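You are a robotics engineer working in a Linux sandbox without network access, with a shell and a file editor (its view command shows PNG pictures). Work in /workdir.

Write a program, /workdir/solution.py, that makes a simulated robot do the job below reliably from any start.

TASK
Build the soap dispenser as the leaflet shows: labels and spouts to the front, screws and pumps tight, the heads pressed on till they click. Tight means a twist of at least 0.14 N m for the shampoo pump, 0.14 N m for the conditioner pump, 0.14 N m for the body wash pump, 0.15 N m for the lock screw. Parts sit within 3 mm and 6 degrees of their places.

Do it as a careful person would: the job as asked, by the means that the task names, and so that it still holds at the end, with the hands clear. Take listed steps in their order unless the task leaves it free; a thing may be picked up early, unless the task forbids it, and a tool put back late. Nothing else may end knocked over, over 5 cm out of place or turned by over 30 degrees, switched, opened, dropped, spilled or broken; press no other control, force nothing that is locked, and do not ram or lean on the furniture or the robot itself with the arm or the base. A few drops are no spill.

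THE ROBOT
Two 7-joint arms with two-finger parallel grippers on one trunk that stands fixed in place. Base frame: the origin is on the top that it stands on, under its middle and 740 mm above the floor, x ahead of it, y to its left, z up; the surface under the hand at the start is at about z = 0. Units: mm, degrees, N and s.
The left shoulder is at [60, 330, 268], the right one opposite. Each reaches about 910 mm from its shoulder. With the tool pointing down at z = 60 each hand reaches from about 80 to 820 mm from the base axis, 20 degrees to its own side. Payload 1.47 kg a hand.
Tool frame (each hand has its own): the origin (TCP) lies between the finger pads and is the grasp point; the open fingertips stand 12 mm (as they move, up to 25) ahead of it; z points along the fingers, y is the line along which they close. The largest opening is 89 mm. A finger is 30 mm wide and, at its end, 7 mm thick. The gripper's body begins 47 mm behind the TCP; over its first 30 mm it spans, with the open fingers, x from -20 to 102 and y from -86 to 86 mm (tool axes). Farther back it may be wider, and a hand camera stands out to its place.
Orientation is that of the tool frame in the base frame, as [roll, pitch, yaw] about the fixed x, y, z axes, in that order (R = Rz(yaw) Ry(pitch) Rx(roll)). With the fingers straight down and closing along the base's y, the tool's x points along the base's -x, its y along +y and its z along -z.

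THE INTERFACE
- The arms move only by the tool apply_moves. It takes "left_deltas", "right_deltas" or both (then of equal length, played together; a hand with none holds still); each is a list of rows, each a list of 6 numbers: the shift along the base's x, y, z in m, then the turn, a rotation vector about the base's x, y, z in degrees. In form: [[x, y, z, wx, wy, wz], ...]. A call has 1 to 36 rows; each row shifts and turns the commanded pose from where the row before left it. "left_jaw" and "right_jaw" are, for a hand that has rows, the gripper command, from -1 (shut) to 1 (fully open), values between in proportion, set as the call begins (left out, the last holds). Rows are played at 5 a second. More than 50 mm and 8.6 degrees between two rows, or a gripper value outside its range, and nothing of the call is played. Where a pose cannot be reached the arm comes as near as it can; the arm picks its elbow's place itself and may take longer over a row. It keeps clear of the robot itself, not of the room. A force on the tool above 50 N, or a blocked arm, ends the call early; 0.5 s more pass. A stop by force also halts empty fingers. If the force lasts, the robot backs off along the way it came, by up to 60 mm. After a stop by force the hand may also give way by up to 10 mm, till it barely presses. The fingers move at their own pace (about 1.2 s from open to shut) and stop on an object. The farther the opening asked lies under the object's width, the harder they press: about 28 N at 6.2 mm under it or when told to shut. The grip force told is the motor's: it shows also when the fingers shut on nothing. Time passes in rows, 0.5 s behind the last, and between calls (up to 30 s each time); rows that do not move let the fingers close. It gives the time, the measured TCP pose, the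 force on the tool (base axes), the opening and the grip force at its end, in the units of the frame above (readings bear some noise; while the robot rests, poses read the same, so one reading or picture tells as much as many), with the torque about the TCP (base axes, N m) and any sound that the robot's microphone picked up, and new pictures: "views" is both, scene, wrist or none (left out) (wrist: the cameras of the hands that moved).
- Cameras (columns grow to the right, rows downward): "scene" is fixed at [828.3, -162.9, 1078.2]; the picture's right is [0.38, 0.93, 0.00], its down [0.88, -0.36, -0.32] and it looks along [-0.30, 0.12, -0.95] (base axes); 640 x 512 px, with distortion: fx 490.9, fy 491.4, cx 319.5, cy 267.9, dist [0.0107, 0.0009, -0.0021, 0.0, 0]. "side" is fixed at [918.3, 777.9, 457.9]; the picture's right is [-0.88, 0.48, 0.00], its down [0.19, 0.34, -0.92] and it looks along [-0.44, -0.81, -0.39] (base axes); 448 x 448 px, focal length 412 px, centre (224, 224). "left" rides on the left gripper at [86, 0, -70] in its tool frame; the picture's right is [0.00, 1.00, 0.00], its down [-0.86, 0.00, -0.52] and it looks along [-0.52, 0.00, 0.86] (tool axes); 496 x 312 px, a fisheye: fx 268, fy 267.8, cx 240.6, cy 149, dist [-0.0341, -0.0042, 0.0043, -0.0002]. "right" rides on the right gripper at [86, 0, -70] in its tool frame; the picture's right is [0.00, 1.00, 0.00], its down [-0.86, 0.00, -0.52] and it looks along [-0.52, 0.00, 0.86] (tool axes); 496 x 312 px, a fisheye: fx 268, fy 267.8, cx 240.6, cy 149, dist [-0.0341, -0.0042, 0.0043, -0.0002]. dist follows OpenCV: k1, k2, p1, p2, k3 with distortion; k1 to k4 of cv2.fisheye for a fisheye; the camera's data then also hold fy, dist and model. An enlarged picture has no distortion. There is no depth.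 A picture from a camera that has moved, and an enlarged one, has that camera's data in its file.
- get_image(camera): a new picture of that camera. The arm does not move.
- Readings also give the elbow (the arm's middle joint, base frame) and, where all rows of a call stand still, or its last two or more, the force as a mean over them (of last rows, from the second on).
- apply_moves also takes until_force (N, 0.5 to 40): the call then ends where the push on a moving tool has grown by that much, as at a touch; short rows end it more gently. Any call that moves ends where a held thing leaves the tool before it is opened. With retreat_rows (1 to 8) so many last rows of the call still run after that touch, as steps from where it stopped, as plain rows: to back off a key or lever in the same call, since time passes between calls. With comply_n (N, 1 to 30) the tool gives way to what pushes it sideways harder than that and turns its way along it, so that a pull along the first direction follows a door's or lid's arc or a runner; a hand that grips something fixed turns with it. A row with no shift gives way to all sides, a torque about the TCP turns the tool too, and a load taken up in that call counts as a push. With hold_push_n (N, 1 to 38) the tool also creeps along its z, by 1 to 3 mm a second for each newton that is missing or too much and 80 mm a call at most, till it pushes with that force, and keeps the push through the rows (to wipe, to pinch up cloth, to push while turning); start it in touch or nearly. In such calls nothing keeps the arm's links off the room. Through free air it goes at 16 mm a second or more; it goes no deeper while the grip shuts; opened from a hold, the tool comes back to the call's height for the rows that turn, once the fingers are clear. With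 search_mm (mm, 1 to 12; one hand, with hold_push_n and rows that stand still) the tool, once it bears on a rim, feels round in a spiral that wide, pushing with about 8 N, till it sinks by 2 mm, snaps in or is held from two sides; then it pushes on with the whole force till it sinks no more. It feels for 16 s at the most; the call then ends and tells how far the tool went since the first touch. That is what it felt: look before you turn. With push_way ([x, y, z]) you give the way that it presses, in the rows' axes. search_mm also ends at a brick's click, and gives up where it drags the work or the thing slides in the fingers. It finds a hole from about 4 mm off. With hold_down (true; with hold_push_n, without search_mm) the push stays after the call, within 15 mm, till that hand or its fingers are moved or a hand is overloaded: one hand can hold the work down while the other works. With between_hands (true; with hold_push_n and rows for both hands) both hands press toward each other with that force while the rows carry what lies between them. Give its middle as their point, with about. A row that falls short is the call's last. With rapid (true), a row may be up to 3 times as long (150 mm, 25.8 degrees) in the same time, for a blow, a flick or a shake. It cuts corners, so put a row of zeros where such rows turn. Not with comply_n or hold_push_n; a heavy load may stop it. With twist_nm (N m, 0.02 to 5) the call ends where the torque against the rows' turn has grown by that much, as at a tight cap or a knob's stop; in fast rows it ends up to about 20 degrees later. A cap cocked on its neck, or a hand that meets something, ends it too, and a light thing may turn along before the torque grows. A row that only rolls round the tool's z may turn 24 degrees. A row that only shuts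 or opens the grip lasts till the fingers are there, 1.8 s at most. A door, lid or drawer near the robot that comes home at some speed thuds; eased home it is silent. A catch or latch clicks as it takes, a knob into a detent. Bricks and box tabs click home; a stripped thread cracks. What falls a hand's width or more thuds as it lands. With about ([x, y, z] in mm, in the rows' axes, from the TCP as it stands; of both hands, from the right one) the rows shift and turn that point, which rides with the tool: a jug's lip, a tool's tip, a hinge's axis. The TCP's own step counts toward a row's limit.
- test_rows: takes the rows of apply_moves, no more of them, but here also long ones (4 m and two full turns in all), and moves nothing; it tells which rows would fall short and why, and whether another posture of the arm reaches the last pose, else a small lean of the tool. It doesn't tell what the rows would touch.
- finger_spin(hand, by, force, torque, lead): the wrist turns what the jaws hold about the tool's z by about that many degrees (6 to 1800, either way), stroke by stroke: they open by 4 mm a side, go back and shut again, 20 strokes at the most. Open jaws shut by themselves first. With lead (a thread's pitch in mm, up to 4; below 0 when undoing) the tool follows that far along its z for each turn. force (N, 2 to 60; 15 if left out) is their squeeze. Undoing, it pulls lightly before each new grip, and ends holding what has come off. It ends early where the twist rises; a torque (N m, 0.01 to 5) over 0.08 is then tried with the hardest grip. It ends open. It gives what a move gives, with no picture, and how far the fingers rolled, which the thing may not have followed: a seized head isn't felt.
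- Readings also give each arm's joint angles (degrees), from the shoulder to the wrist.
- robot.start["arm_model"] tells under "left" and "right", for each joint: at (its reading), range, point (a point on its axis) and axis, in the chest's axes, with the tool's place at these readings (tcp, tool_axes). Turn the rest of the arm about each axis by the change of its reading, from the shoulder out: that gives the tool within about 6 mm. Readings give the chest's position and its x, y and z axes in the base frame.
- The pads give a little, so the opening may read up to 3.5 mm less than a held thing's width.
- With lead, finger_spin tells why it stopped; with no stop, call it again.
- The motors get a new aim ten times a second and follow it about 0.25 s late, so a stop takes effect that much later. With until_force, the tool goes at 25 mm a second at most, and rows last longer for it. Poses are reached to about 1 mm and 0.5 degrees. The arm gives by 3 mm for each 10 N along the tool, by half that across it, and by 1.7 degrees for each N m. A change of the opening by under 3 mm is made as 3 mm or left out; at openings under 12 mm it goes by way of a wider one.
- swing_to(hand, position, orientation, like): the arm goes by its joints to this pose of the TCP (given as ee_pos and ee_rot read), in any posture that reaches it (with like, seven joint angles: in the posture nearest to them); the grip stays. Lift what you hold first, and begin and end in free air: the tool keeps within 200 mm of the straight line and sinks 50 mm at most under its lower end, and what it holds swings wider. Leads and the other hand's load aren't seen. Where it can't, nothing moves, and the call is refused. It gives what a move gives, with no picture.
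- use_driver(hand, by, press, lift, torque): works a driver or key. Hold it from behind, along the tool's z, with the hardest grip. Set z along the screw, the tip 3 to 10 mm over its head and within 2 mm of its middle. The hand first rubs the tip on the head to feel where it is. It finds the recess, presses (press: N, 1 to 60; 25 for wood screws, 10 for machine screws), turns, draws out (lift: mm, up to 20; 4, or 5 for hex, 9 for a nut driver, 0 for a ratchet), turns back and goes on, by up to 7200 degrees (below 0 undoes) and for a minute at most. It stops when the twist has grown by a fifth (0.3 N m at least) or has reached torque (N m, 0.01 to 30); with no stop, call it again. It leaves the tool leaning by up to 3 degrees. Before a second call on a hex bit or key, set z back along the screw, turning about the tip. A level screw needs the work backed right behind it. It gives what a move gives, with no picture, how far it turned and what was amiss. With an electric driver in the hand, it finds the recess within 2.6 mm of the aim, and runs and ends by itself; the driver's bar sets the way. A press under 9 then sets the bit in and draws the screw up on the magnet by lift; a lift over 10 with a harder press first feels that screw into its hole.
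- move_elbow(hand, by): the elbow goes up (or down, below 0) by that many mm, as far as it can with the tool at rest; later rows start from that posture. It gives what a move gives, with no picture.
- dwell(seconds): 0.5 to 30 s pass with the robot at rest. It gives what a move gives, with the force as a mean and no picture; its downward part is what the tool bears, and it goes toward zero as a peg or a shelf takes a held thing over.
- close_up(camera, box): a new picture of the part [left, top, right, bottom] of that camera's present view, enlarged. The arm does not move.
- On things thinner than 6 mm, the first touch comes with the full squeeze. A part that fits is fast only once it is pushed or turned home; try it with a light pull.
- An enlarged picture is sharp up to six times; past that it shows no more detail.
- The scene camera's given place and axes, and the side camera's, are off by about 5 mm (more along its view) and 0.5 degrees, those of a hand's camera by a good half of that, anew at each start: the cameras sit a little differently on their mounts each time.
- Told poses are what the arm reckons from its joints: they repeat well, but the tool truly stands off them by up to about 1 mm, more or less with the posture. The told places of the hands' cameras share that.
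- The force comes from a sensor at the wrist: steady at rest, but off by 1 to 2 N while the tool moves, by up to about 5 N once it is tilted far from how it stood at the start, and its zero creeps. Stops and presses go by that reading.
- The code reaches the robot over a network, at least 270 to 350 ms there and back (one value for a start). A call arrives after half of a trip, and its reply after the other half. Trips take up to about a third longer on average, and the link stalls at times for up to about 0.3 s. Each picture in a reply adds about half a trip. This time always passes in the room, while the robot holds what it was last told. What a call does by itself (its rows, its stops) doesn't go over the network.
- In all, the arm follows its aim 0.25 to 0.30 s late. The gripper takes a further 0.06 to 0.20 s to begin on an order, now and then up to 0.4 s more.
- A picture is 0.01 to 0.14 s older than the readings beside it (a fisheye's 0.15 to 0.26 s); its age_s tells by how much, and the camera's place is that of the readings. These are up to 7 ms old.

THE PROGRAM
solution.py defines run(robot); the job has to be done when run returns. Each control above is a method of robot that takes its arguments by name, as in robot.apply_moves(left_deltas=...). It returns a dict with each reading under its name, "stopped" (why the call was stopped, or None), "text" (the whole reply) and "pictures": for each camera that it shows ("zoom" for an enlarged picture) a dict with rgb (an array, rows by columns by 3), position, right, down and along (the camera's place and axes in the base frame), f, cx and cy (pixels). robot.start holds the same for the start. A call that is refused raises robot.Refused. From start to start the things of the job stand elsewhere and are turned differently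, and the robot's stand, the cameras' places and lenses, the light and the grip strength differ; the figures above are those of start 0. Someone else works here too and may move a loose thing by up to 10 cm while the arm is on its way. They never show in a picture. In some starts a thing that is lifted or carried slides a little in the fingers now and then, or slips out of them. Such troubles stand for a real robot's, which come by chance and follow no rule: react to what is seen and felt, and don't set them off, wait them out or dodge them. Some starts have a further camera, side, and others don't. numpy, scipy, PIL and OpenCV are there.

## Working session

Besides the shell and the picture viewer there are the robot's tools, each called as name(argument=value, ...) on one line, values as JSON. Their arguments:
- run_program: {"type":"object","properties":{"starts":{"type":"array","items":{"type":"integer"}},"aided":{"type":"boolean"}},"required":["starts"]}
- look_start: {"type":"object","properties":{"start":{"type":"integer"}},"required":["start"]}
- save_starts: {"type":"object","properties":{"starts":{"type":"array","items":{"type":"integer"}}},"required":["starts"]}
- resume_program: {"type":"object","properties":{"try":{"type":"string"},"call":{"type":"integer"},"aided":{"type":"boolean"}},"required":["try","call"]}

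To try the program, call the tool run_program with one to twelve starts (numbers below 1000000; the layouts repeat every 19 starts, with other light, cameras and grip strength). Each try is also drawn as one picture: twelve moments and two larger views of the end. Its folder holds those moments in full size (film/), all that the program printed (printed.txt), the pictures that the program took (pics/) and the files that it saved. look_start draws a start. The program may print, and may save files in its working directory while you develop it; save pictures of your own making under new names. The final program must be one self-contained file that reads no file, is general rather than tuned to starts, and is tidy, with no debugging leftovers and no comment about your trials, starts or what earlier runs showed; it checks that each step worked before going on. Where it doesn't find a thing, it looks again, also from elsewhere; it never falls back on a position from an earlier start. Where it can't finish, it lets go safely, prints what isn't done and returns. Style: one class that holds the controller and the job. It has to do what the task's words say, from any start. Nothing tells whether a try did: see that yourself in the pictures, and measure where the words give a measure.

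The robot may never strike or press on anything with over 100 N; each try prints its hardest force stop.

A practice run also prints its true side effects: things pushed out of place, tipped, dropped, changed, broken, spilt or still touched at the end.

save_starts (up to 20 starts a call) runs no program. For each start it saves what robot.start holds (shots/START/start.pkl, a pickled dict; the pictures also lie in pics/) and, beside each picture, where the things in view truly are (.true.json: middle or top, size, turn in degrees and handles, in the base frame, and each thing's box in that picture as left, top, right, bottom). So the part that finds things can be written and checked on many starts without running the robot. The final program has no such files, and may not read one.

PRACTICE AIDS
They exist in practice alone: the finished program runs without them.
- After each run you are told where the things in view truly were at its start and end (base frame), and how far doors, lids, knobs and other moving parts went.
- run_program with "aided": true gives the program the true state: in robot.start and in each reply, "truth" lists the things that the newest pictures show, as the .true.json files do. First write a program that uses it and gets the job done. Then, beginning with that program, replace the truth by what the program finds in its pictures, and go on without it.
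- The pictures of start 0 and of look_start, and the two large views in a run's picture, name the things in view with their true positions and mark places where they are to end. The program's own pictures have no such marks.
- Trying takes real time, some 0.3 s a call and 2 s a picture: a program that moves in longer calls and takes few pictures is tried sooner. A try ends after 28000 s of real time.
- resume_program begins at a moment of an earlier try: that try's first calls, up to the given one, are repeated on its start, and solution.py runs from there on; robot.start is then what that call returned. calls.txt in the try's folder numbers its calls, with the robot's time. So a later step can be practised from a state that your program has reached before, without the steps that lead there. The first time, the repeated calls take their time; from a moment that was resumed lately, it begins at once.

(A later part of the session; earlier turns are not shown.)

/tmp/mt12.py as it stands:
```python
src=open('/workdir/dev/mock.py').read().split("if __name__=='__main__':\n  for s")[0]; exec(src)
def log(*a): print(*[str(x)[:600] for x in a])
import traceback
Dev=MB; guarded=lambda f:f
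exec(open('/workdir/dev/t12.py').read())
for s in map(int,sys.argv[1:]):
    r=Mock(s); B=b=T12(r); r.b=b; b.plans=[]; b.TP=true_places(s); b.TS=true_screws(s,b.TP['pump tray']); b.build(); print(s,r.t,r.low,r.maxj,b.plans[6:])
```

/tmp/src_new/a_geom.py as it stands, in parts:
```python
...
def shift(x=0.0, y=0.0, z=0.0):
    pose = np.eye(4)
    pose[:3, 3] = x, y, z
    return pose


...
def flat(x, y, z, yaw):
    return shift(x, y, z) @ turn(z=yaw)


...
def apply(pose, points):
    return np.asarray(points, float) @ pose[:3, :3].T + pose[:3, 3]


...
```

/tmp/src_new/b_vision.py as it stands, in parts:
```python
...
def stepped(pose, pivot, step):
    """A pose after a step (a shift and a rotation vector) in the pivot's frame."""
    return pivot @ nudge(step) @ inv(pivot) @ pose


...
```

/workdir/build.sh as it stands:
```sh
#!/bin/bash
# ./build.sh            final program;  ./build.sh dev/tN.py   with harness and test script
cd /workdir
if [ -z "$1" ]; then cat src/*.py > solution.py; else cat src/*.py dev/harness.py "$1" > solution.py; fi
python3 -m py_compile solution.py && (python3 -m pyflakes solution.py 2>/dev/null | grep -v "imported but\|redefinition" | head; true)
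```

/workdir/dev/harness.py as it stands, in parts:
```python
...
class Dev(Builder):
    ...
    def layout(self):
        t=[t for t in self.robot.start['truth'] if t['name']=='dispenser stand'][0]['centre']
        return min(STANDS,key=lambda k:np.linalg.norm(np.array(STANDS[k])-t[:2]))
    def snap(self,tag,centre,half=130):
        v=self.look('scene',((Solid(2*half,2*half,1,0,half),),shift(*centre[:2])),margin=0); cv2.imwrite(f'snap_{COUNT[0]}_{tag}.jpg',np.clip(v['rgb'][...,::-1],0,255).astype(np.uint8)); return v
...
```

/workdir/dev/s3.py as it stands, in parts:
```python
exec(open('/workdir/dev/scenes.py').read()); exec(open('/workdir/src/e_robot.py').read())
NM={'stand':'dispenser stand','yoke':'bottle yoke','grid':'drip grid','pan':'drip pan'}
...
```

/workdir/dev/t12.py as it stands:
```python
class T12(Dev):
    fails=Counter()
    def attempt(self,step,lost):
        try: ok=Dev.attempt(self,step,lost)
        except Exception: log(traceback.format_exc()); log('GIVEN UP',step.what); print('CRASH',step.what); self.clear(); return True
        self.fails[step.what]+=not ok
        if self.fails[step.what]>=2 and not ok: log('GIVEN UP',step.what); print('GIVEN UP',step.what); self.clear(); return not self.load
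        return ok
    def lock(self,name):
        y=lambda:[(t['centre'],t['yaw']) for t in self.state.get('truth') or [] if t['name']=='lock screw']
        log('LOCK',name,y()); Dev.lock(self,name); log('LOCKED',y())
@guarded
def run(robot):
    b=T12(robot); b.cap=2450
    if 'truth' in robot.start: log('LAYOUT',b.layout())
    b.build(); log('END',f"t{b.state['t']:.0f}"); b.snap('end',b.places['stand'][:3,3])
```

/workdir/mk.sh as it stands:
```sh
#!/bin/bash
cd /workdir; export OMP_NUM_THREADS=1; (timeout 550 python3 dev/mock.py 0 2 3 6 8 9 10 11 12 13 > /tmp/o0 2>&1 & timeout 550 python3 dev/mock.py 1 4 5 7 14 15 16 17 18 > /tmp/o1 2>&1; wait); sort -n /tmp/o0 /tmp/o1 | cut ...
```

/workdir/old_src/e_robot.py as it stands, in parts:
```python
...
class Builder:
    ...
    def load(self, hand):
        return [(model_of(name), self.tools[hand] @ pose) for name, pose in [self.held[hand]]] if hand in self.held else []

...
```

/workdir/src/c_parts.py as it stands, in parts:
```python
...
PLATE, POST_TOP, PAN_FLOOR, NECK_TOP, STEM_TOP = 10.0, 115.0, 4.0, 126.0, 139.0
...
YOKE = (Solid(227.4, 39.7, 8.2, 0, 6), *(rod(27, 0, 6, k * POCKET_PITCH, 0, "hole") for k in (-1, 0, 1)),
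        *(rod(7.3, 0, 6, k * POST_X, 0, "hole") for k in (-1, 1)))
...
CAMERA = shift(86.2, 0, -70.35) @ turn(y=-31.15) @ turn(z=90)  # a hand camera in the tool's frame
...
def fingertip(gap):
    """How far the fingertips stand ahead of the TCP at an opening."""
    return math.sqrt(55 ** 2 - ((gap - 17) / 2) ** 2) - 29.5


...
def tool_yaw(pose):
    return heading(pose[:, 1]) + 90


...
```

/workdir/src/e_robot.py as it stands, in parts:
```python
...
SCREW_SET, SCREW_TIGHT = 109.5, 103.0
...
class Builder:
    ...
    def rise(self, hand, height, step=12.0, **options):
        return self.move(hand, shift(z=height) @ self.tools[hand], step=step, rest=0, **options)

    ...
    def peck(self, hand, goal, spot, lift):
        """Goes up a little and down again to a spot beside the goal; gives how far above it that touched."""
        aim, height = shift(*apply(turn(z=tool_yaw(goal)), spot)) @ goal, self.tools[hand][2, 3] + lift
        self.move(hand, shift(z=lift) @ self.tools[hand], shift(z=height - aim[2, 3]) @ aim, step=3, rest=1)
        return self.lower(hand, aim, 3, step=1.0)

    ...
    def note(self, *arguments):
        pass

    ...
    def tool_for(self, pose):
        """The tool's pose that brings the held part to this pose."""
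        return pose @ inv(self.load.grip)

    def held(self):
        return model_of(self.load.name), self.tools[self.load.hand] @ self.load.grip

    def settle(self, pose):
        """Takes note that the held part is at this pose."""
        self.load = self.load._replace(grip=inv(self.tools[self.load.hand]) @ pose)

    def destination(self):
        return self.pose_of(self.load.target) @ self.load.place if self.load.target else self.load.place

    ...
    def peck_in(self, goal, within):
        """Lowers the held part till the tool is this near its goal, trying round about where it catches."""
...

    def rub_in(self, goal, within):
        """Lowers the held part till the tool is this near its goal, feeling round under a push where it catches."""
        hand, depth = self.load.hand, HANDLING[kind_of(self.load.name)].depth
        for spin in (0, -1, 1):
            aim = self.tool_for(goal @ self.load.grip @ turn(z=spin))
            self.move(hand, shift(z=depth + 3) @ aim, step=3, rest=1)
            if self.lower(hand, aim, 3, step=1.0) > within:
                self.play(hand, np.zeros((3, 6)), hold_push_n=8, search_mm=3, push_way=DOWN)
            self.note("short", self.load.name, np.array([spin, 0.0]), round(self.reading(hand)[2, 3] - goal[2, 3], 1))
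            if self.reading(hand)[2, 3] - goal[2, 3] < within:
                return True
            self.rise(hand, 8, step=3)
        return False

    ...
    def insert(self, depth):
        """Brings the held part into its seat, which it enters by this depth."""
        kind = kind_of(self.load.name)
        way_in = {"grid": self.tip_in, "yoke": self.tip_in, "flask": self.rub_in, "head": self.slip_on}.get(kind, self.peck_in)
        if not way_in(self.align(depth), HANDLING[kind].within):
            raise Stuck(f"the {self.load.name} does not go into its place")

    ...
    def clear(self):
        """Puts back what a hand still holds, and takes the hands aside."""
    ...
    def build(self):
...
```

```bash
cd /workdir && ls runs | sed 's/_start.*//' | uniq -c | tail -12; for d in runs/01[5-8]_* runs/021_*; do f=$d/log.txt; [ -f $f ] && grep -h "^\[[0-9 ]*\] FAILED" $f | grep -i "slipped\|not where" | cut -c1-110 | sed "s|^|$(basename $d) |"; done
```

```text
      1 010
      4 011
     11 012
     12 013
     12 014
     12 015
     12 016
      1 017
     12 018
     12 019
      1 020
     12 021
015_start78 [31 576] FAILED the drip pan the pan is not where it should be
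015_start85 [33 567] FAILED the drip pan the pan slipped out of the fingers
015_start85 [91 1161] FAILED the drip grid the grid slipped out of the fingers
015_start85 [104 1365] FAILED the drip grid the grid is not where it should be
015_start86 [51 731] FAILED the drip grid the grid slipped out of the fingers
015_start88 [246 3120] FAILED the blue pump the blue pump is not where it should be
015_start93 [77 975] FAILED the orange flask the orange flask slipped out of the fingers
016_start106 [135 1263] FAILED the orange flask the orange flask slipped out of the fingers
016_start106 [185 1871] FAILED the green flask the green flask slipped out of the fingers
016_start107 [81 917] FAILED the orange flask the orange flask slipped out of the fingers
016_start107 [136 1496] FAILED the green flask the green flask slipped out of the fingers
016_start107 [209 2292] FAILED the blue flask the blue flask slipped out of the fingers
016_start110 [445 6830] FAILED the green pump the green pump slipped out of the fingers
016_start113 [238 2700] FAILED the second screw the second screw is not where it should be
016_start95 [30 495] FAILED the drip pan the pan is not where it should be
016_start95 [93 1035] FAILED the orange flask the orange flask slipped out of the fingers
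016_start95 [153 1763] FAILED the green flask the green flask slipped out of the fingers
016_start95 [238 2695] FAILED the blue flask the blue flask slipped out of the fingers
016_start95 [248 2908] FAILED the blue flask the blue flask is not where it should be
016_start95 [434 6352] FAILED tightening the second screw the second screw is not where it should be
016_start96 [82 880] FAILED the orange flask the orange flask slipped out of the fingers
016_start96 [131 1517] FAILED the green flask the green flask slipped out of the fingers
016_start96 [216 2428] FAILED the blue flask the blue flask slipped out of the fingers
018_start139 [209 2301] FAILED tightening the first screw the first screw is not where it should be
018_start139 [218 2504] FAILED tightening the first screw the first screw is not where it should be
018_start139 [227 2685] FAILED tightening the first screw the first screw is not where it should be
018_start140 [29 622] FAILED the drip pan the pan is not where it should be
018_start140 [519 7273] FAILED the orange head the orange head is not where it should be
018_start141 [279 3275] FAILED tightening the first screw the first screw is not where it should be
018_start141 [288 3445] FAILED tightening the first screw the first screw is not where it should be
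018_start141 [297 3628] FAILED tightening the first screw the first screw is not where it should be
018_start142 [137 1539] FAILED the yoke the yoke slipped out of the fingers
018_start142 [266 3119] FAILED tightening the first screw the first screw is not where it should be
018_start147 [403 5212] FAILED tightening the first screw the first screw is not where it should be
018_start147 [412 5358] FAILED tightening the first screw the first screw is not where it should be
018_start147 [434 6286] FAILED tightening the second screw the stand is not where it should be
018_start147 [447 6446] FAILED the orange pump the stand is not where it should be
018_start147 [454 6666] FAILED the orange pump the stand is not where it should be
018_start147 [461 6895] FAILED the orange pump the stand is not where it should be
018_start147 [479 7095] FAILED the green pump the stand is not where it should be
018_start147 [486 7349] FAILED the green pump the stand is not where it should be
018_start147 [493 7565] FAILED the green pump the stand is not where it should be
018_start147 [511 7726] FAILED the blue pump the stand is not where it should be
018_start147 [518 7920] FAILED the blue pump the stand is not where it should be
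018_start147 [525 8119] FAILED the blue pump the stand is not where it should be
018_start148 [683 9284] FAILED the blue head the blue head is not where it should be
018_start150 [206 1786] FAILED the drip grid the grid slipped out of the fingers
018_start150 [254 2333] FAILED the orange flask the orange flask slipped out of the fingers
018_start151 [131 1501] FAILED the yoke the yoke slipped out of the fingers
018_start151 [401 4954] FAILED tightening the second screw the second screw is not where it should be
021_start180 [91 1310] FAILED the orange flask the orange flask slipped out of the fingers
021_start180 [104 1516] FAILED the orange flask the orange flask is not where it should be
021_start180 [115 1755] FAILED the orange flask the orange flask is not where it should be
021_start187 [658 9782] FAILED the green head the green head is not where it should be
```

```bash
cd /workdir && cat src/c_parts.py
```

```text
# ---------------------------------------------------------------- the parts

TRAY_FLOOR = 4.0
PLATE, POST_TOP, PAN_FLOOR, NECK_TOP, STEM_TOP = 10.0, 115.0, 4.0, 126.0, 139.0
POCKET_Y, POCKET_PITCH, POST_X, PAN_Y = 20.0, 62.0, 104.0, -34.0
COLOURS = ("orange", "green", "blue")  # from left to right, as on the leaflet
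CHROMAS = {"orange": (0.39, -0.48), "green": (-0.37, -0.31), "blue": (-0.40, 0.45), "yellow": (0.22, -1.07)}

# Models stand on z = 0 with their front toward -y; a head's spout points along x.
STAND = (Solid(229.3, 118.9, 1, 0, PLATE, 0, 0.5),
         Solid(179.9, 53.8, 1.5, PLATE, 19.8, 0, POCKET_Y),
         *(Solid(47.3, 47.3, 0.1, PLATE, 19.9, k * POCKET_PITCH, POCKET_Y, "hole") for k in (-1, 0, 1)),
         Solid(177.3, 47.2, 1.5, PLATE, 13, 0, PAN_Y), Solid(171.1, 41.1, 0.1, PLATE, 13, 0, PAN_Y, "hole"),
         *(rod(13.9, PLATE, POST_TOP, k * POST_X, POCKET_Y) for k in (-1, 1)),
         *(rod(6, POST_TOP, POST_TOP, k * POST_X, POCKET_Y, "mark") for k in (-1, 1)))
PAN = (Solid(169.8, 39.8, 2, 0, 14), Solid(164.2, 34.3, 0.1, PAN_FLOOR, 14, 0, 0, "hole"))
GRID = (Solid(161.8, 32, 1.5, 0, 3), Solid(24, 7.7, 1.5, 3, 23),
        *(Solid(4.5, 21.9, 0.1, 3, 3, side * (21.9 + 10.5 * k), 0, "mark") for side in (-1, 1) for k in range(6)))
FLASK = (Solid(45.8, 45.8, 4.9, 0.7, 104.7), rod(24.8, 104.7, NECK_TOP), rod(17.4, NECK_TOP, NECK_TOP, kind="mark"))
YOKE = (Solid(227.4, 39.7, 8.2, 0, 6), *(rod(27, 0, 6, k * POCKET_PITCH, 0, "hole") for k in (-1, 0, 1)),
        *(rod(7.3, 0, 6, k * POST_X, 0, "hole") for k in (-1, 1)))
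SCREW = (rod(5.9, 0.3, 18), rod(9.8, 18, 23.5))
PUMP = (rod(4.2, 0, 82), rod(13, 92, 105), rod(32.8, 105.4, 121.2), rod(30, 123, 123, kind="mark"),
        rod(7.3, 123, 137.5), rod(5, STEM_TOP, STEM_TOP, kind="mark"))
HEAD = (rod(22, 0, 16), rod(19, 17.8, 17.8, kind="mark"), Solid(36, 7.9, 1.5, 12.5, 16, 28, 0))
KEY = (rod(5.6, 0, 94), Solid(55.5, 17.5, 4, 94.3, 110.3))
KEY_HOLDER = (Solid(31.7, 31.7, 2, 0, 40), rod(7.6, 40, 40, kind="mark"))
RIM = (Solid(280, 270, 10, 0, 11.5), Solid(270, 260, 5, TRAY_FLOOR, 11.5, 0, 0, "hole"))
FLASK_TRAY = (*RIM, *(Solid(8, 78, 0.5, TRAY_FLOOR, 14, k * 85) for k in (-1, 1)))
BLOCK, HOLDER = (20, -108), (90, -108)  # where a tray holds the screws and the key
PUMP_TRAY = (*RIM, Solid(171, 38, 1, 111, 116, 0, 105), *(Solid(9, 38, 1, TRAY_FLOOR, 111, k * 81, 105) for k in (-1, 1)),
             Solid(71.8, 22, 2, TRAY_FLOOR, 16, *BLOCK), *(rod(6.6, 16, 16, x, -108, "mark") for x in (-2, 42)),
             Solid(31.7, 31.7, 2, TRAY_FLOOR, 44, *HOLDER))

# Parts on their sides, with their tops toward x and their bulk over the origin.
LYING = {"screw": shift(-11.9, 0, 2.4) @ turn(y=82), "flask": shift(-52.7, 0, 22.9) @ turn(y=90),
         "pump": shift(-113, 0, 8) @ turn(y=86)}

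# Floor: the height at which a part waits. Level: the height of the outline that a search looks
# for. Period: the turn that leaves that outline the same.
Part = namedtuple("Part", "model floor level period colour posture", defaults=(None, np.eye(4)))
PARTS = {"stand": Part(STAND, 0, 14, 360),
         "pump tray": Part(PUMP_TRAY, 0, 11.5, 180), "flask tray": Part(FLASK_TRAY, 0, 11.5, 180),
         "yoke": Part(YOKE, 14, 6, 180), "grid": Part(GRID, TRAY_FLOOR, 3, 180), "pan": Part(PAN, TRAY_FLOOR, 14, 180),
         "key": Part(KEY, TRAY_FLOOR, 110, 180, "yellow"),
         **{f"{colour} flask": Part(FLASK, TRAY_FLOOR, 104, 90, colour) for colour in COLOURS},
         **{f"{colour} pump": Part(PUMP, 11, 122, 0, colour) for colour in COLOURS},
         **{f"{colour} head": Part(HEAD, TRAY_FLOOR, 17, 360, colour) for colour in COLOURS}}
FALLEN = {f"{colour} {kind}": Part(model, TRAY_FLOOR, level, 360, colour, LYING[kind])
          for colour in COLOURS for kind, model, level in (("flask", FLASK, 42), ("pump", PUMP, 16))}
TRAYS = ("pump tray", "flask tray")
FIXTURES = ("stand", *TRAYS)
LONG_PARTS = ("pan", "grid", "yoke")
SCREWS = ("first screw", "second screw")
TABLE = ((250, 760), (-600, 600))

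# The fingers close on this width, with the middle of their ends at this point, turned by one of
# the yaws and leaning by up to pitch. Period: the turn that does not matter to the part's seat.
# Depth: how far the part goes into its seat. Within: so near its seat it is past all it could
# catch on; for a head, so far under the height at which it stands on the rim of its socket.
Handling = namedtuple("Handling", "width point yaws pitch period depth within")
HANDLING = {"pan": Handling(2.8, (0, -18.6, 11.5), (0, 180), 10, 180, 3.5, 1.6),
            "grid": Handling(8, (0, 0, 16.5), (0, 180), 10, 180, 10, 3),
            "flask": Handling(46, (0, 0, 69), (0, 180), 12, 360, 10, 3),
            "yoke": Handling(40, (0, 0, 6.2), (0, 180), 0, 180, 21, 4),
            "screw": Handling(9.8, (0, 0, 24.5), (0,), 24, 30, 11.5, 3.5),
            "pump": Handling(33, (0, 0, 115), (0,), 12, 30, 109, 1.9),
            "head": Handling(22, (0, 0, 8.5), (0, -15, 15, 180, 165, 195), 10, 360, 10, 1),
            "key": Handling(17.5, (0, 0, 86), (0,), 24, 180, 4, 2)}

# Long parts go in tipped by an angle about an edge this far from their middle. The edge is that
# of holes (way 1) or the part's own (way -1). With a slope, the end so far from the middle goes first.
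Tipping = namedtuple("Tipping", "angle edge way slope end")
TIPPING = {"grid": Tipping(12, 16, -1, 4, 81), "yoke": Tipping(20, 13.5, 1, 0, 0)}


def kind_of(name):
    return name.split()[-1]


def model_of(name):
    return SCREW if name in SCREWS else PARTS[name].model


def upright(pose):
    return lean_of(pose) < 45


def turned(pose, period):
    """A pose at all the turns about its upright axis that are a period apart."""
    return [pose @ turn(z=spin) for spin in range(0, 360, period if upright(pose) else 360)]


# ---------------------------------------------------------------- the arms

SIDES = {"left": 1, "right": -1}
CAMERA = shift(86.2, 0, -70.35) @ turn(y=-31.15) @ turn(z=90)  # a hand camera in the tool's frame
POSTURE = [0, -30, -20, 125, -10, 82, 10]  # the joint angles of an arm that waits aside
LONGEST = 640.0  # from a shoulder to its wrist
CORNER = 10.5    # from the middle of a finger's end to the centre of a rounded corner

Hold = namedtuple("Hold", "pose width opening cost")  # the pose is the tool's in a part's frame


def fingertip(gap):
    """How far the fingertips stand ahead of the TCP at an opening."""
    return math.sqrt(55 ** 2 - ((gap - 17) / 2) ** 2) - 29.5


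@lru_cache(maxsize=None)
def gripper(gap):
    """The hand in the tool's frame: fingers, links, body, the box on its back and, last, the camera."""
    tip = fingertip(gap)
    fingers = (Solid(width, depth, 0.1, tip - back, tip - front, 0, side * (gap + depth) / 2) for side in (-1, 1)
               for width, depth, front, back in ((24, 7, 0, 3), (31, 7, 3, 9), (31, 13.5, 9, 45),
                                                 (26, 30, 45, 58), (18, 46, 58, 85)))
    return (*fingers, Solid(52, 104, 12, -80, -47), Solid(64, 104, 16, -115, -80), Solid(76, 104, 20, -150, -115),
            Solid(24, 40, 0.1, -118, -80, -45), Solid(50, 12, 0.1, -130, -88, 60), Solid(34, 28, 0.1, -98, -66, 95))


def opening_for(width):
    return max(round(width + 10), 14)


def grasp(point, yaw, pitch, width, offset=0.0, roll=0.0):
    """The tool's pose with the fingers' ends, or a place this offset from their middle, at a point.

    Rolled, it stands back as far as its lower finger would sink.
    """
    back = abs(math.tan(math.radians(roll))) * (width / 2 + 8)
    return shift(*point) @ downward(yaw) @ turn(x=roll) @ turn(y=pitch) @ shift(-offset, 0, 5 - back - fingertip(width))


@lru_cache(maxsize=None)
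def holds(kind):
    """The ways to hold a kind of part."""
    width, point, yaws, steepest = HANDLING[kind][:4]
    if kind == "key":  # leaning, the hand reaches farther; it grips so near the handle's end that it sees the tip
        return [Hold(grasp(np.add(point, (0.9 * pitch, 0, 0)), 0, pitch, width), width, opening_for(width), 0)
                for pitch in np.linspace(0, steepest, 4)]
    pitches = np.linspace(-steepest, steepest, 2 * math.ceil(steepest / 12) + 1)
    result = [Hold(grasp(point, yaw, pitch, width, offset), width, opening_for(width), (abs(wrap(yaw, 180)) + abs(offset)) / 30)
              for yaw in yaws for pitch in pitches for offset in ((0, -7, 7) if kind in ("head", "screw") else (0,))]
    if kind in ("flask", "pump"):  # aslant to lift it from its side, or square to turn it round on the floor
        result += [Hold(grasp(np.add(point, (-raised, 0, 0)), yaw, pitch * way, width), width, opening_for(width), 0)
                   for yaw, way in ((0, 1), (180, -1)) for pitch in (38, 45, 52, 75, 90) for raised in (2, 8)]
    if kind == "head":  # with the fingers' lower corners, to fetch it from beside something tall
        result += [Hold(grasp(point, yaw, way * pitch, width, -way * CORNER), width, opening_for(width), 1)
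                   for yaw in yaws for way in (-1, 1) for pitch in (28, 45)]
    if kind == "screw":
        # A lying screw is pinched with the fingers' lower corners: across its head or from end to end.
        head, middle = (8.7, 0, 5.7), (0, 0, 5.7)
        lying = [(head, 180, pitch, width, -CORNER, 0) for pitch in (45, 52)]
        for pitch, side in [(0, 0)] + [(way * pitch, -way) for pitch in (0, 12, 24) for way in (-1, 1)]:
            lying += [(head, yaw, pitch, width, CORNER * side, roll) for yaw in (0, 180) for roll in (0, -9, 9)]
            lying += [(middle, 90 * way + askew, pitch, 24, (CORNER + 3) * side, roll * way)
                      for way in (-1, 1) for askew in (0, -14, 14) for roll in (0, -9)]
        result += [Hold(inv(LYING[kind]) @ grasp(*grip), grip[3], round(grip[3] + 5),
                        grip[3] / 20 + (abs(grip[5]) + abs(wrap(grip[1], 90))) / 5) for grip in lying]
    return result


def shoulder(hand):
    return np.array([60.0, 330.0 * SIDES[hand], 268.0])


def arm_line(hand, pose):
    """Points along the wrist and the forearm behind the tool; the first is where these two meet."""
    joint, *wrist = apply(pose, [[0, 0, -247], [0, 0, -190], [0, 0, -275]])
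    arm = joint - shoulder(hand)
    across = arm - (arm @ pose[:3, 2]) * pose[:3, 2]
    joint = joint - 76 * across / np.linalg.norm(across)
    length = np.linalg.norm(joint - shoulder(hand))
    elbow = (joint + shoulder(hand)) / 2 + [0, 0, 0.4 * math.sqrt(max(LONGEST ** 2 - length ** 2, 0))]
    return np.array([joint, *wrist, *(joint + share * (elbow - joint) for share in (0.3, 0.6))])


def bearing(hand, pose):
    return heading(pose[:3, 3] - shoulder(hand))


def tool_yaw(pose):
    return heading(pose[:, 1]) + 90


def wrist_turn(hand, pose):
    """How far the tool is turned from the middle of the wrist's range."""
    return wrap(tool_yaw(pose) - bearing(hand, pose))


def strain(hand, pose, gap, rise, reliefs):
    """How awkward it is to come down on a pose from this rise; infinite if the arm cannot.

    The reliefs hold the things round about with a tight, a wide and a broad margin.
    """
    lean, wound = 180 - lean_of(pose), abs(wrist_turn(hand, pose))
    if lean > 55 or wound > 160 - 0.8 * lean:
        return np.inf
    joints = arm_line(hand, pose)
    stretch = max(np.linalg.norm(joints[0] + [0, 0, up] - shoulder(hand)) for up in (0, rise))
    if stretch > LONGEST or headroom(reliefs[2], joints).min() < 55:
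        return np.inf
    if joints[0, 2] < 250 and joints[0, 1] * SIDES[hand] < 150:  # so low, the forearm has to stay on its own side
        return np.inf
    forearm = (joints[0] - joints[-1]) / np.linalg.norm(joints[0] - joints[-1])
    if forearm[2] * (forearm @ pose[:3, 2]) - pose[2, 2] < 0.15 * np.linalg.norm(forearm[:2]):  # the wrist would flip over
        return np.inf
    local = surface(gripper(gap))
    points = apply(pose, local)
    tight, wide = headroom(reliefs[0], points), headroom(reliefs[1], points)
    if tight.min() < 0.2 or wide[local[:, 2] < -30].min() < 2.5:
        return np.inf
    cramped = 0.02 * (wide < 0).sum() + 5 * (wide.min() < -30)
    return (wound / 115) ** 4 + (lean / 25) ** 2 + (max(stretch - 580, 0) / 50) ** 2 + cramped
```

```bash
cd /workdir && python3 - <<'E'
p='src/e_robot.py'; s=open(p).read()
s=s.replace('''    def rub_in(self, goal, within):''','''    def drop_in(self, goal, within):
        """Pecks a screw in. If it catches too high it has slid down, which the camera takes for a shift its way."""
        hand, post = self.load.hand, POST_TOP - SCREW_SET
        short = self.peck(hand, goal, (0, 0, 0), 0)
        self.note("short", self.load.name, np.zeros(2), round(short, 1))
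        if short < within:
            return True
        slide = short - post if short < post + YOKE[0].high - 1 else short - post - YOKE[0].high
        if slide > 1:
            sight = (self.held()[1] - self.tools[hand] @ CAMERA)[:3, 3]
            self.settle(shift(*-slide * sight / sight[2]) @ self.held()[1])
        self.rise(hand, 1.8, step=3)
        return self.peck_in(self.tool_for(self.destination()), within)

    def rub_in(self, goal, within):''')
s=s.replace('''        way_in = {"grid": self.tip_in, "yoke": self.tip_in, "flask": self.rub_in, "head": self.slip_on}.get(kind, self.peck_in)
''','''        way_in = {"grid": self.tip_in, "yoke": self.tip_in, "flask": self.rub_in, "screw": self.drop_in,
                  "head": self.slip_on}.get(kind, self.peck_in)
''')
open(p,'w').write(s)
E
grep -h "short .*screw" runs/021_start187/log.txt | cut -c1-90 | tail -26
```

```text
[180 2346] short first screw [0. 0.] 0.5
[201 2582] short second screw [0. 0.] 7.5
[203 2619] short second screw [-0.9  0. ] 7.4
[205 2647] short second screw [0.9 0. ] 7.4
[207 2675] short second screw [-0.45  0.78] 7.8
[209 2712] short second screw [-0.45 -0.78] 7.5
[211 2743] short second screw [0.45 0.78] 7.2
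[213 2770] short second screw [ 0.45 -0.78] 7.3
[215 2821] short second screw [-1.8  0. ] 7.5
[217 2859] short second screw [-1.35  0.78] 7.3
[219 2896] short second screw [-1.35 -0.78] 7.4
[221 2931] short second screw [1.35 0.78] 7.5
[223 2961] short second screw [ 1.35 -0.78] 7.4
[225 2989] short second screw [1.8 0. ] 7.1
[227 3032] short second screw [-2.25  0.78] 7.3
[229 3064] short second screw [-2.25 -0.78] 7.2
[231 3091] short second screw [0.   1.57] 7.2
[233 3137] short second screw [ 0.   -1.57] 7.2
[235 3183] short second screw [-2.7  0. ] 7.2
[237 3221] short second screw [-0.9   1.57] 7.5
[239 3259] short second screw [-0.9  -1.57] 7.4
[241 3298] short second screw [0.9  1.57] 7.2
[243 3342] short second screw [ 0.9  -1.57] 7.1
[245 3383] short second screw [2.25 0.78] 1.5
```

```bash
cd /workdir && cat > dev/t13.py <<'E'
class T12(Dev):
    fails=Counter(); case=None; locks=0
    CASES={0:('take',8,5),1:('take',4,-5),3:('stow',6,5),4:('second',8,-4),5:('stow',0,-3)}
    def spoil(self,when):
        c=self.CASES.get(self.case)
        if c and c[0]==when and self.load:
            self.case=None; hand=self.load.hand
            pads=flat(*apply(self.tools[hand],[0,0,fingertip(self.load.width)-5]),tool_yaw(self.tools[hand]))
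            self.settle(shift(z=c[1])@stepped(self.held()[1],pads,(0,0,0,0,c[2],0))); log('SPOILED',c)
    def attempt(self,step,lost):
        try: ok=Dev.attempt(self,step,lost)
        except Exception: log(traceback.format_exc()); log('GIVEN UP',step.what); print('CRASH',step.what); self.clear(); return True
        self.fails[step.what]+=not ok
        if self.fails[step.what]>=2 and not ok: log('GIVEN UP',step.what); print('GIVEN UP',step.what); self.clear(); return not self.load
        return ok
    def take(self,name,*a):
        Dev.take(self,name,*a)
        if name=='key': self.spoil('take')
    def stow_key(self): self.spoil('stow'); Dev.stow_key(self)
    def lock(self,name):
        y=lambda:[(t['centre'],t['yaw']) for t in self.state.get('truth') or [] if t['name']=='lock screw']
        self.locks+=1
        if self.locks==2: self.spoil('second')
        log('LOCK',name,y()); Dev.lock(self,name); log('LOCKED',y())
@guarded
def run(robot):
    b=T12(robot); b.cap=2150
    if 'truth' in robot.start: b.case=b.layout(); log('LAYOUT',b.case)
    b.build(); log('END',f"t{b.state['t']:.0f}"); b.snap('end',b.places['stand'][:3,3])
E
sed -e 's/t12.py/t13.py/' -e 's/r.b=b; b.plans/r.b=b; b.case=s; b.plans/' /tmp/mt12.py > /tmp/mt13.py; cp /tmp/mt13.py dev/mt13.py
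./build.sh && ./mk.sh; grep -h "END" runs/021_*/log.txt
```

```text
0 t1337 calls447 pics119 j7 140 ng the parts far596 low -5.7 blue head  
1 t1353 calls450 pics119 j7 154 ng the parts far609 low -5.7 blue head  
2 t1443 calls480 pics129 j7 138 ng the parts far585 low -10.2 second screw  SHOVEl15g28d44/1.5 ss:l12/0.2+48.0*@[535. 280.]w24 ss:l45/3.3+22.7*@[529. 290.]w9.8
3 t1423 calls476 pics127 j7 157 ng the parts far621 low -5.7 blue head  ss:l9/0.1+50.2*@[551. -40.]w9.8 ss:l45/3.5+23.0*@[519. -30.]w9.8
4 t1345 calls448 pics119 j7 155 ng the parts far564 low -5.7 blue head  
5 t1380 calls450 pics119 j7 153 ng the parts far597 low -7.7 blue head  
6 t1350 calls448 pics119 j7 143 ng the parts far614 low -5.7 blue head  
7 t1375 calls451 pics119 j7 152 ng the parts far628 low -7.7 blue head  
8 t1425 calls478 pics127 j7 142 ng the parts far594 low -5.7 blue head  ss:l0/0.0+47.4*@[554. 348.]w24 ss:l45/3.3+22.7*@[548. 337.]w9.8
9 t1369 calls453 pics119 j7 158 ng the parts far615 low -5.7 blue head  
10 t1389 calls450 pics119 j7 148  first screw far637 low -7.7 blue head  ke:l24/1.2+2.0
11 t1355 calls449 pics119 j7 148  first screw far619 low -5.7 blue head  
12 t1370 calls451 pics119 j7 144 second screw far627 low -5.7 blue head  
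13 t1358 calls449 pics119 j7 148  first screw far625 low -5.7 blue head  
14 t1487 calls489 pics129 j7 139 ng the parts far529 low -5.7 blue head  SHOVEl30g28d44/9.9 ss:l0/0.0+49.6*@[ 317. -160.]w24 ss:r45/3.6+22.7*@[ 323. -170.]w9.8
15 t1483 calls486 pics127 j7 149  first screw far641 low -6.5 orange head  ss:l0/0.2+48.7*@[567.  32.]w24 ss:r45/3.6+23.0*@[497.  21.]w9.8 ke:l24/1.2+2.2 oh:l10/0.2+3.3
16 t1384 calls461 pics121 j7 140 ng the parts far602 low -6.5 green head  oh:l0/0.0+21.2*@[562. 375.]w22 gh:l10/0.2+3.8
17 t1398 calls462 pics121 j7 152 ng the parts far611 low -7.7 blue head  gh:l0/0.0+20.9*@[423. 197.]w22 bh:l10/0.2+3.7
18 t1501 calls491 pics131 j7 151  first screw far638 low -5.7 blue head  SHOVEl15g28d44/2.4 SHOVEl21g14d44/0.5 ss:l0/0.1+47.8*@[571.   2.]w9.8 ss:l45/3.6+23.0*@[501.  12.]w9.8
[623 9150] END t1851
[622 9365] END t1774
[606 9277] END t1779
[633 9403] END t1833
[690 10031] END t2022
[590 9059] END t1746
[645 7526] END t1506
[632 9679] END t1912
[665 9911] END t1949
[734 10729] END t2011
[443 6243] END t1277
```

```bash
cd /workdir && export OMP_NUM_THREADS=1; (python3 dev/mt13.py 0 3 2>&1 | grep -v "^LOCK" | cut -c1-200 | tail -8) & (python3 dev/mt13.py 4 2>&1 | grep -v "^LOCK" | cut -c1-200 | tail -8); wait; ./build.sh dev/t13.py; grep -n "def bright_tip" -A32 src/*.py | cut -c1-170
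```

```text
SPOILED ('second', 8, -4)
The dispenser is built.
4 1345.4000000000028 (np.float64(-5.7), 'the blue head', 441) 154.7 ['fs:l12/0.5+0.5', 'ss:l0/0.0+0.0', 'ke:l0/0.2+0.0', 'op:l0/0.0+0.0', 'gp:l0/0.0+0.0', 'bp:l0/0.0+0.0', 'oh:l0/0.0+0.2', 'gh:l0/0.0+
SPOILED ('take', 8, 5)
The dispenser is built.
0 1337.0000000000023 (np.float64(-5.7), 'the blue head', 440) 140.5 ['fs:l12/0.3+0.6', 'ss:l0/0.0+0.0', 'ke:l0/0.3+0.0', 'op:l0/0.0+0.0', 'gp:l0/0.0+0.0', 'bp:l0/0.0+0.0', 'oh:l0/0.4+0.3', 'gh:l0/0.0+
SPOILED ('stow', 6, 5)
The dispenser is built.
3 1423.400000000002 (np.float64(-5.7), 'the blue head', 469) 157.1 ['fs:l12/0.6+0.5', 'ss:l9/0.1+50.2*@[551. -40.]w9.8', 'ss:l45/3.5+23.0*@[519. -30.]w9.8', 'ss:l0/0.0+0.0', 'ke:l0/0.3+0.0', 'op:l0/0.
src/d_search.py:152:def bright_tip(view, key):
src/d_search.py-153-    """Where a key's tip stands out best against a dark ground: x and y in the key's frame, and the contrast.
src/d_search.py-154-
src/d_search.py-155-    The camera looks down on the key from the side of its x.
src/d_search.py-156-    """
src/d_search.py-157-    angles = np.radians(np.arange(-90, 91, 15))
src/d_search.py-158-    arc = np.column_stack([np.cos(angles), np.sin(angles), 0 * angles])
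src/d_search.py-159-    spots = np.array(list(product(np.arange(-9, 9.1, 0.2), np.arange(-4, 4.1, 0.2), [0])))
src/d_search.py-160-    light = np.log(view["image"][..., 2] + 14.0)  # in blue, the yellow handle is dark too
src/d_search.py-161-
src/d_search.py-162-    def ring(radius, height):
src/d_search.py-163-        return sample(light, project(view, apply(key, spots[:, None] + radius * arc + [0, 0, height])))
src/d_search.py-164-
src/d_search.py-165-    contrasts = (np.min([ring(2.0, height) for height in (0, 3, 6)], 0) - ring(3.1, 0)).mean(1)
src/d_search.py-166-    return spots[contrasts.argmax(), :2], contrasts.max()
```

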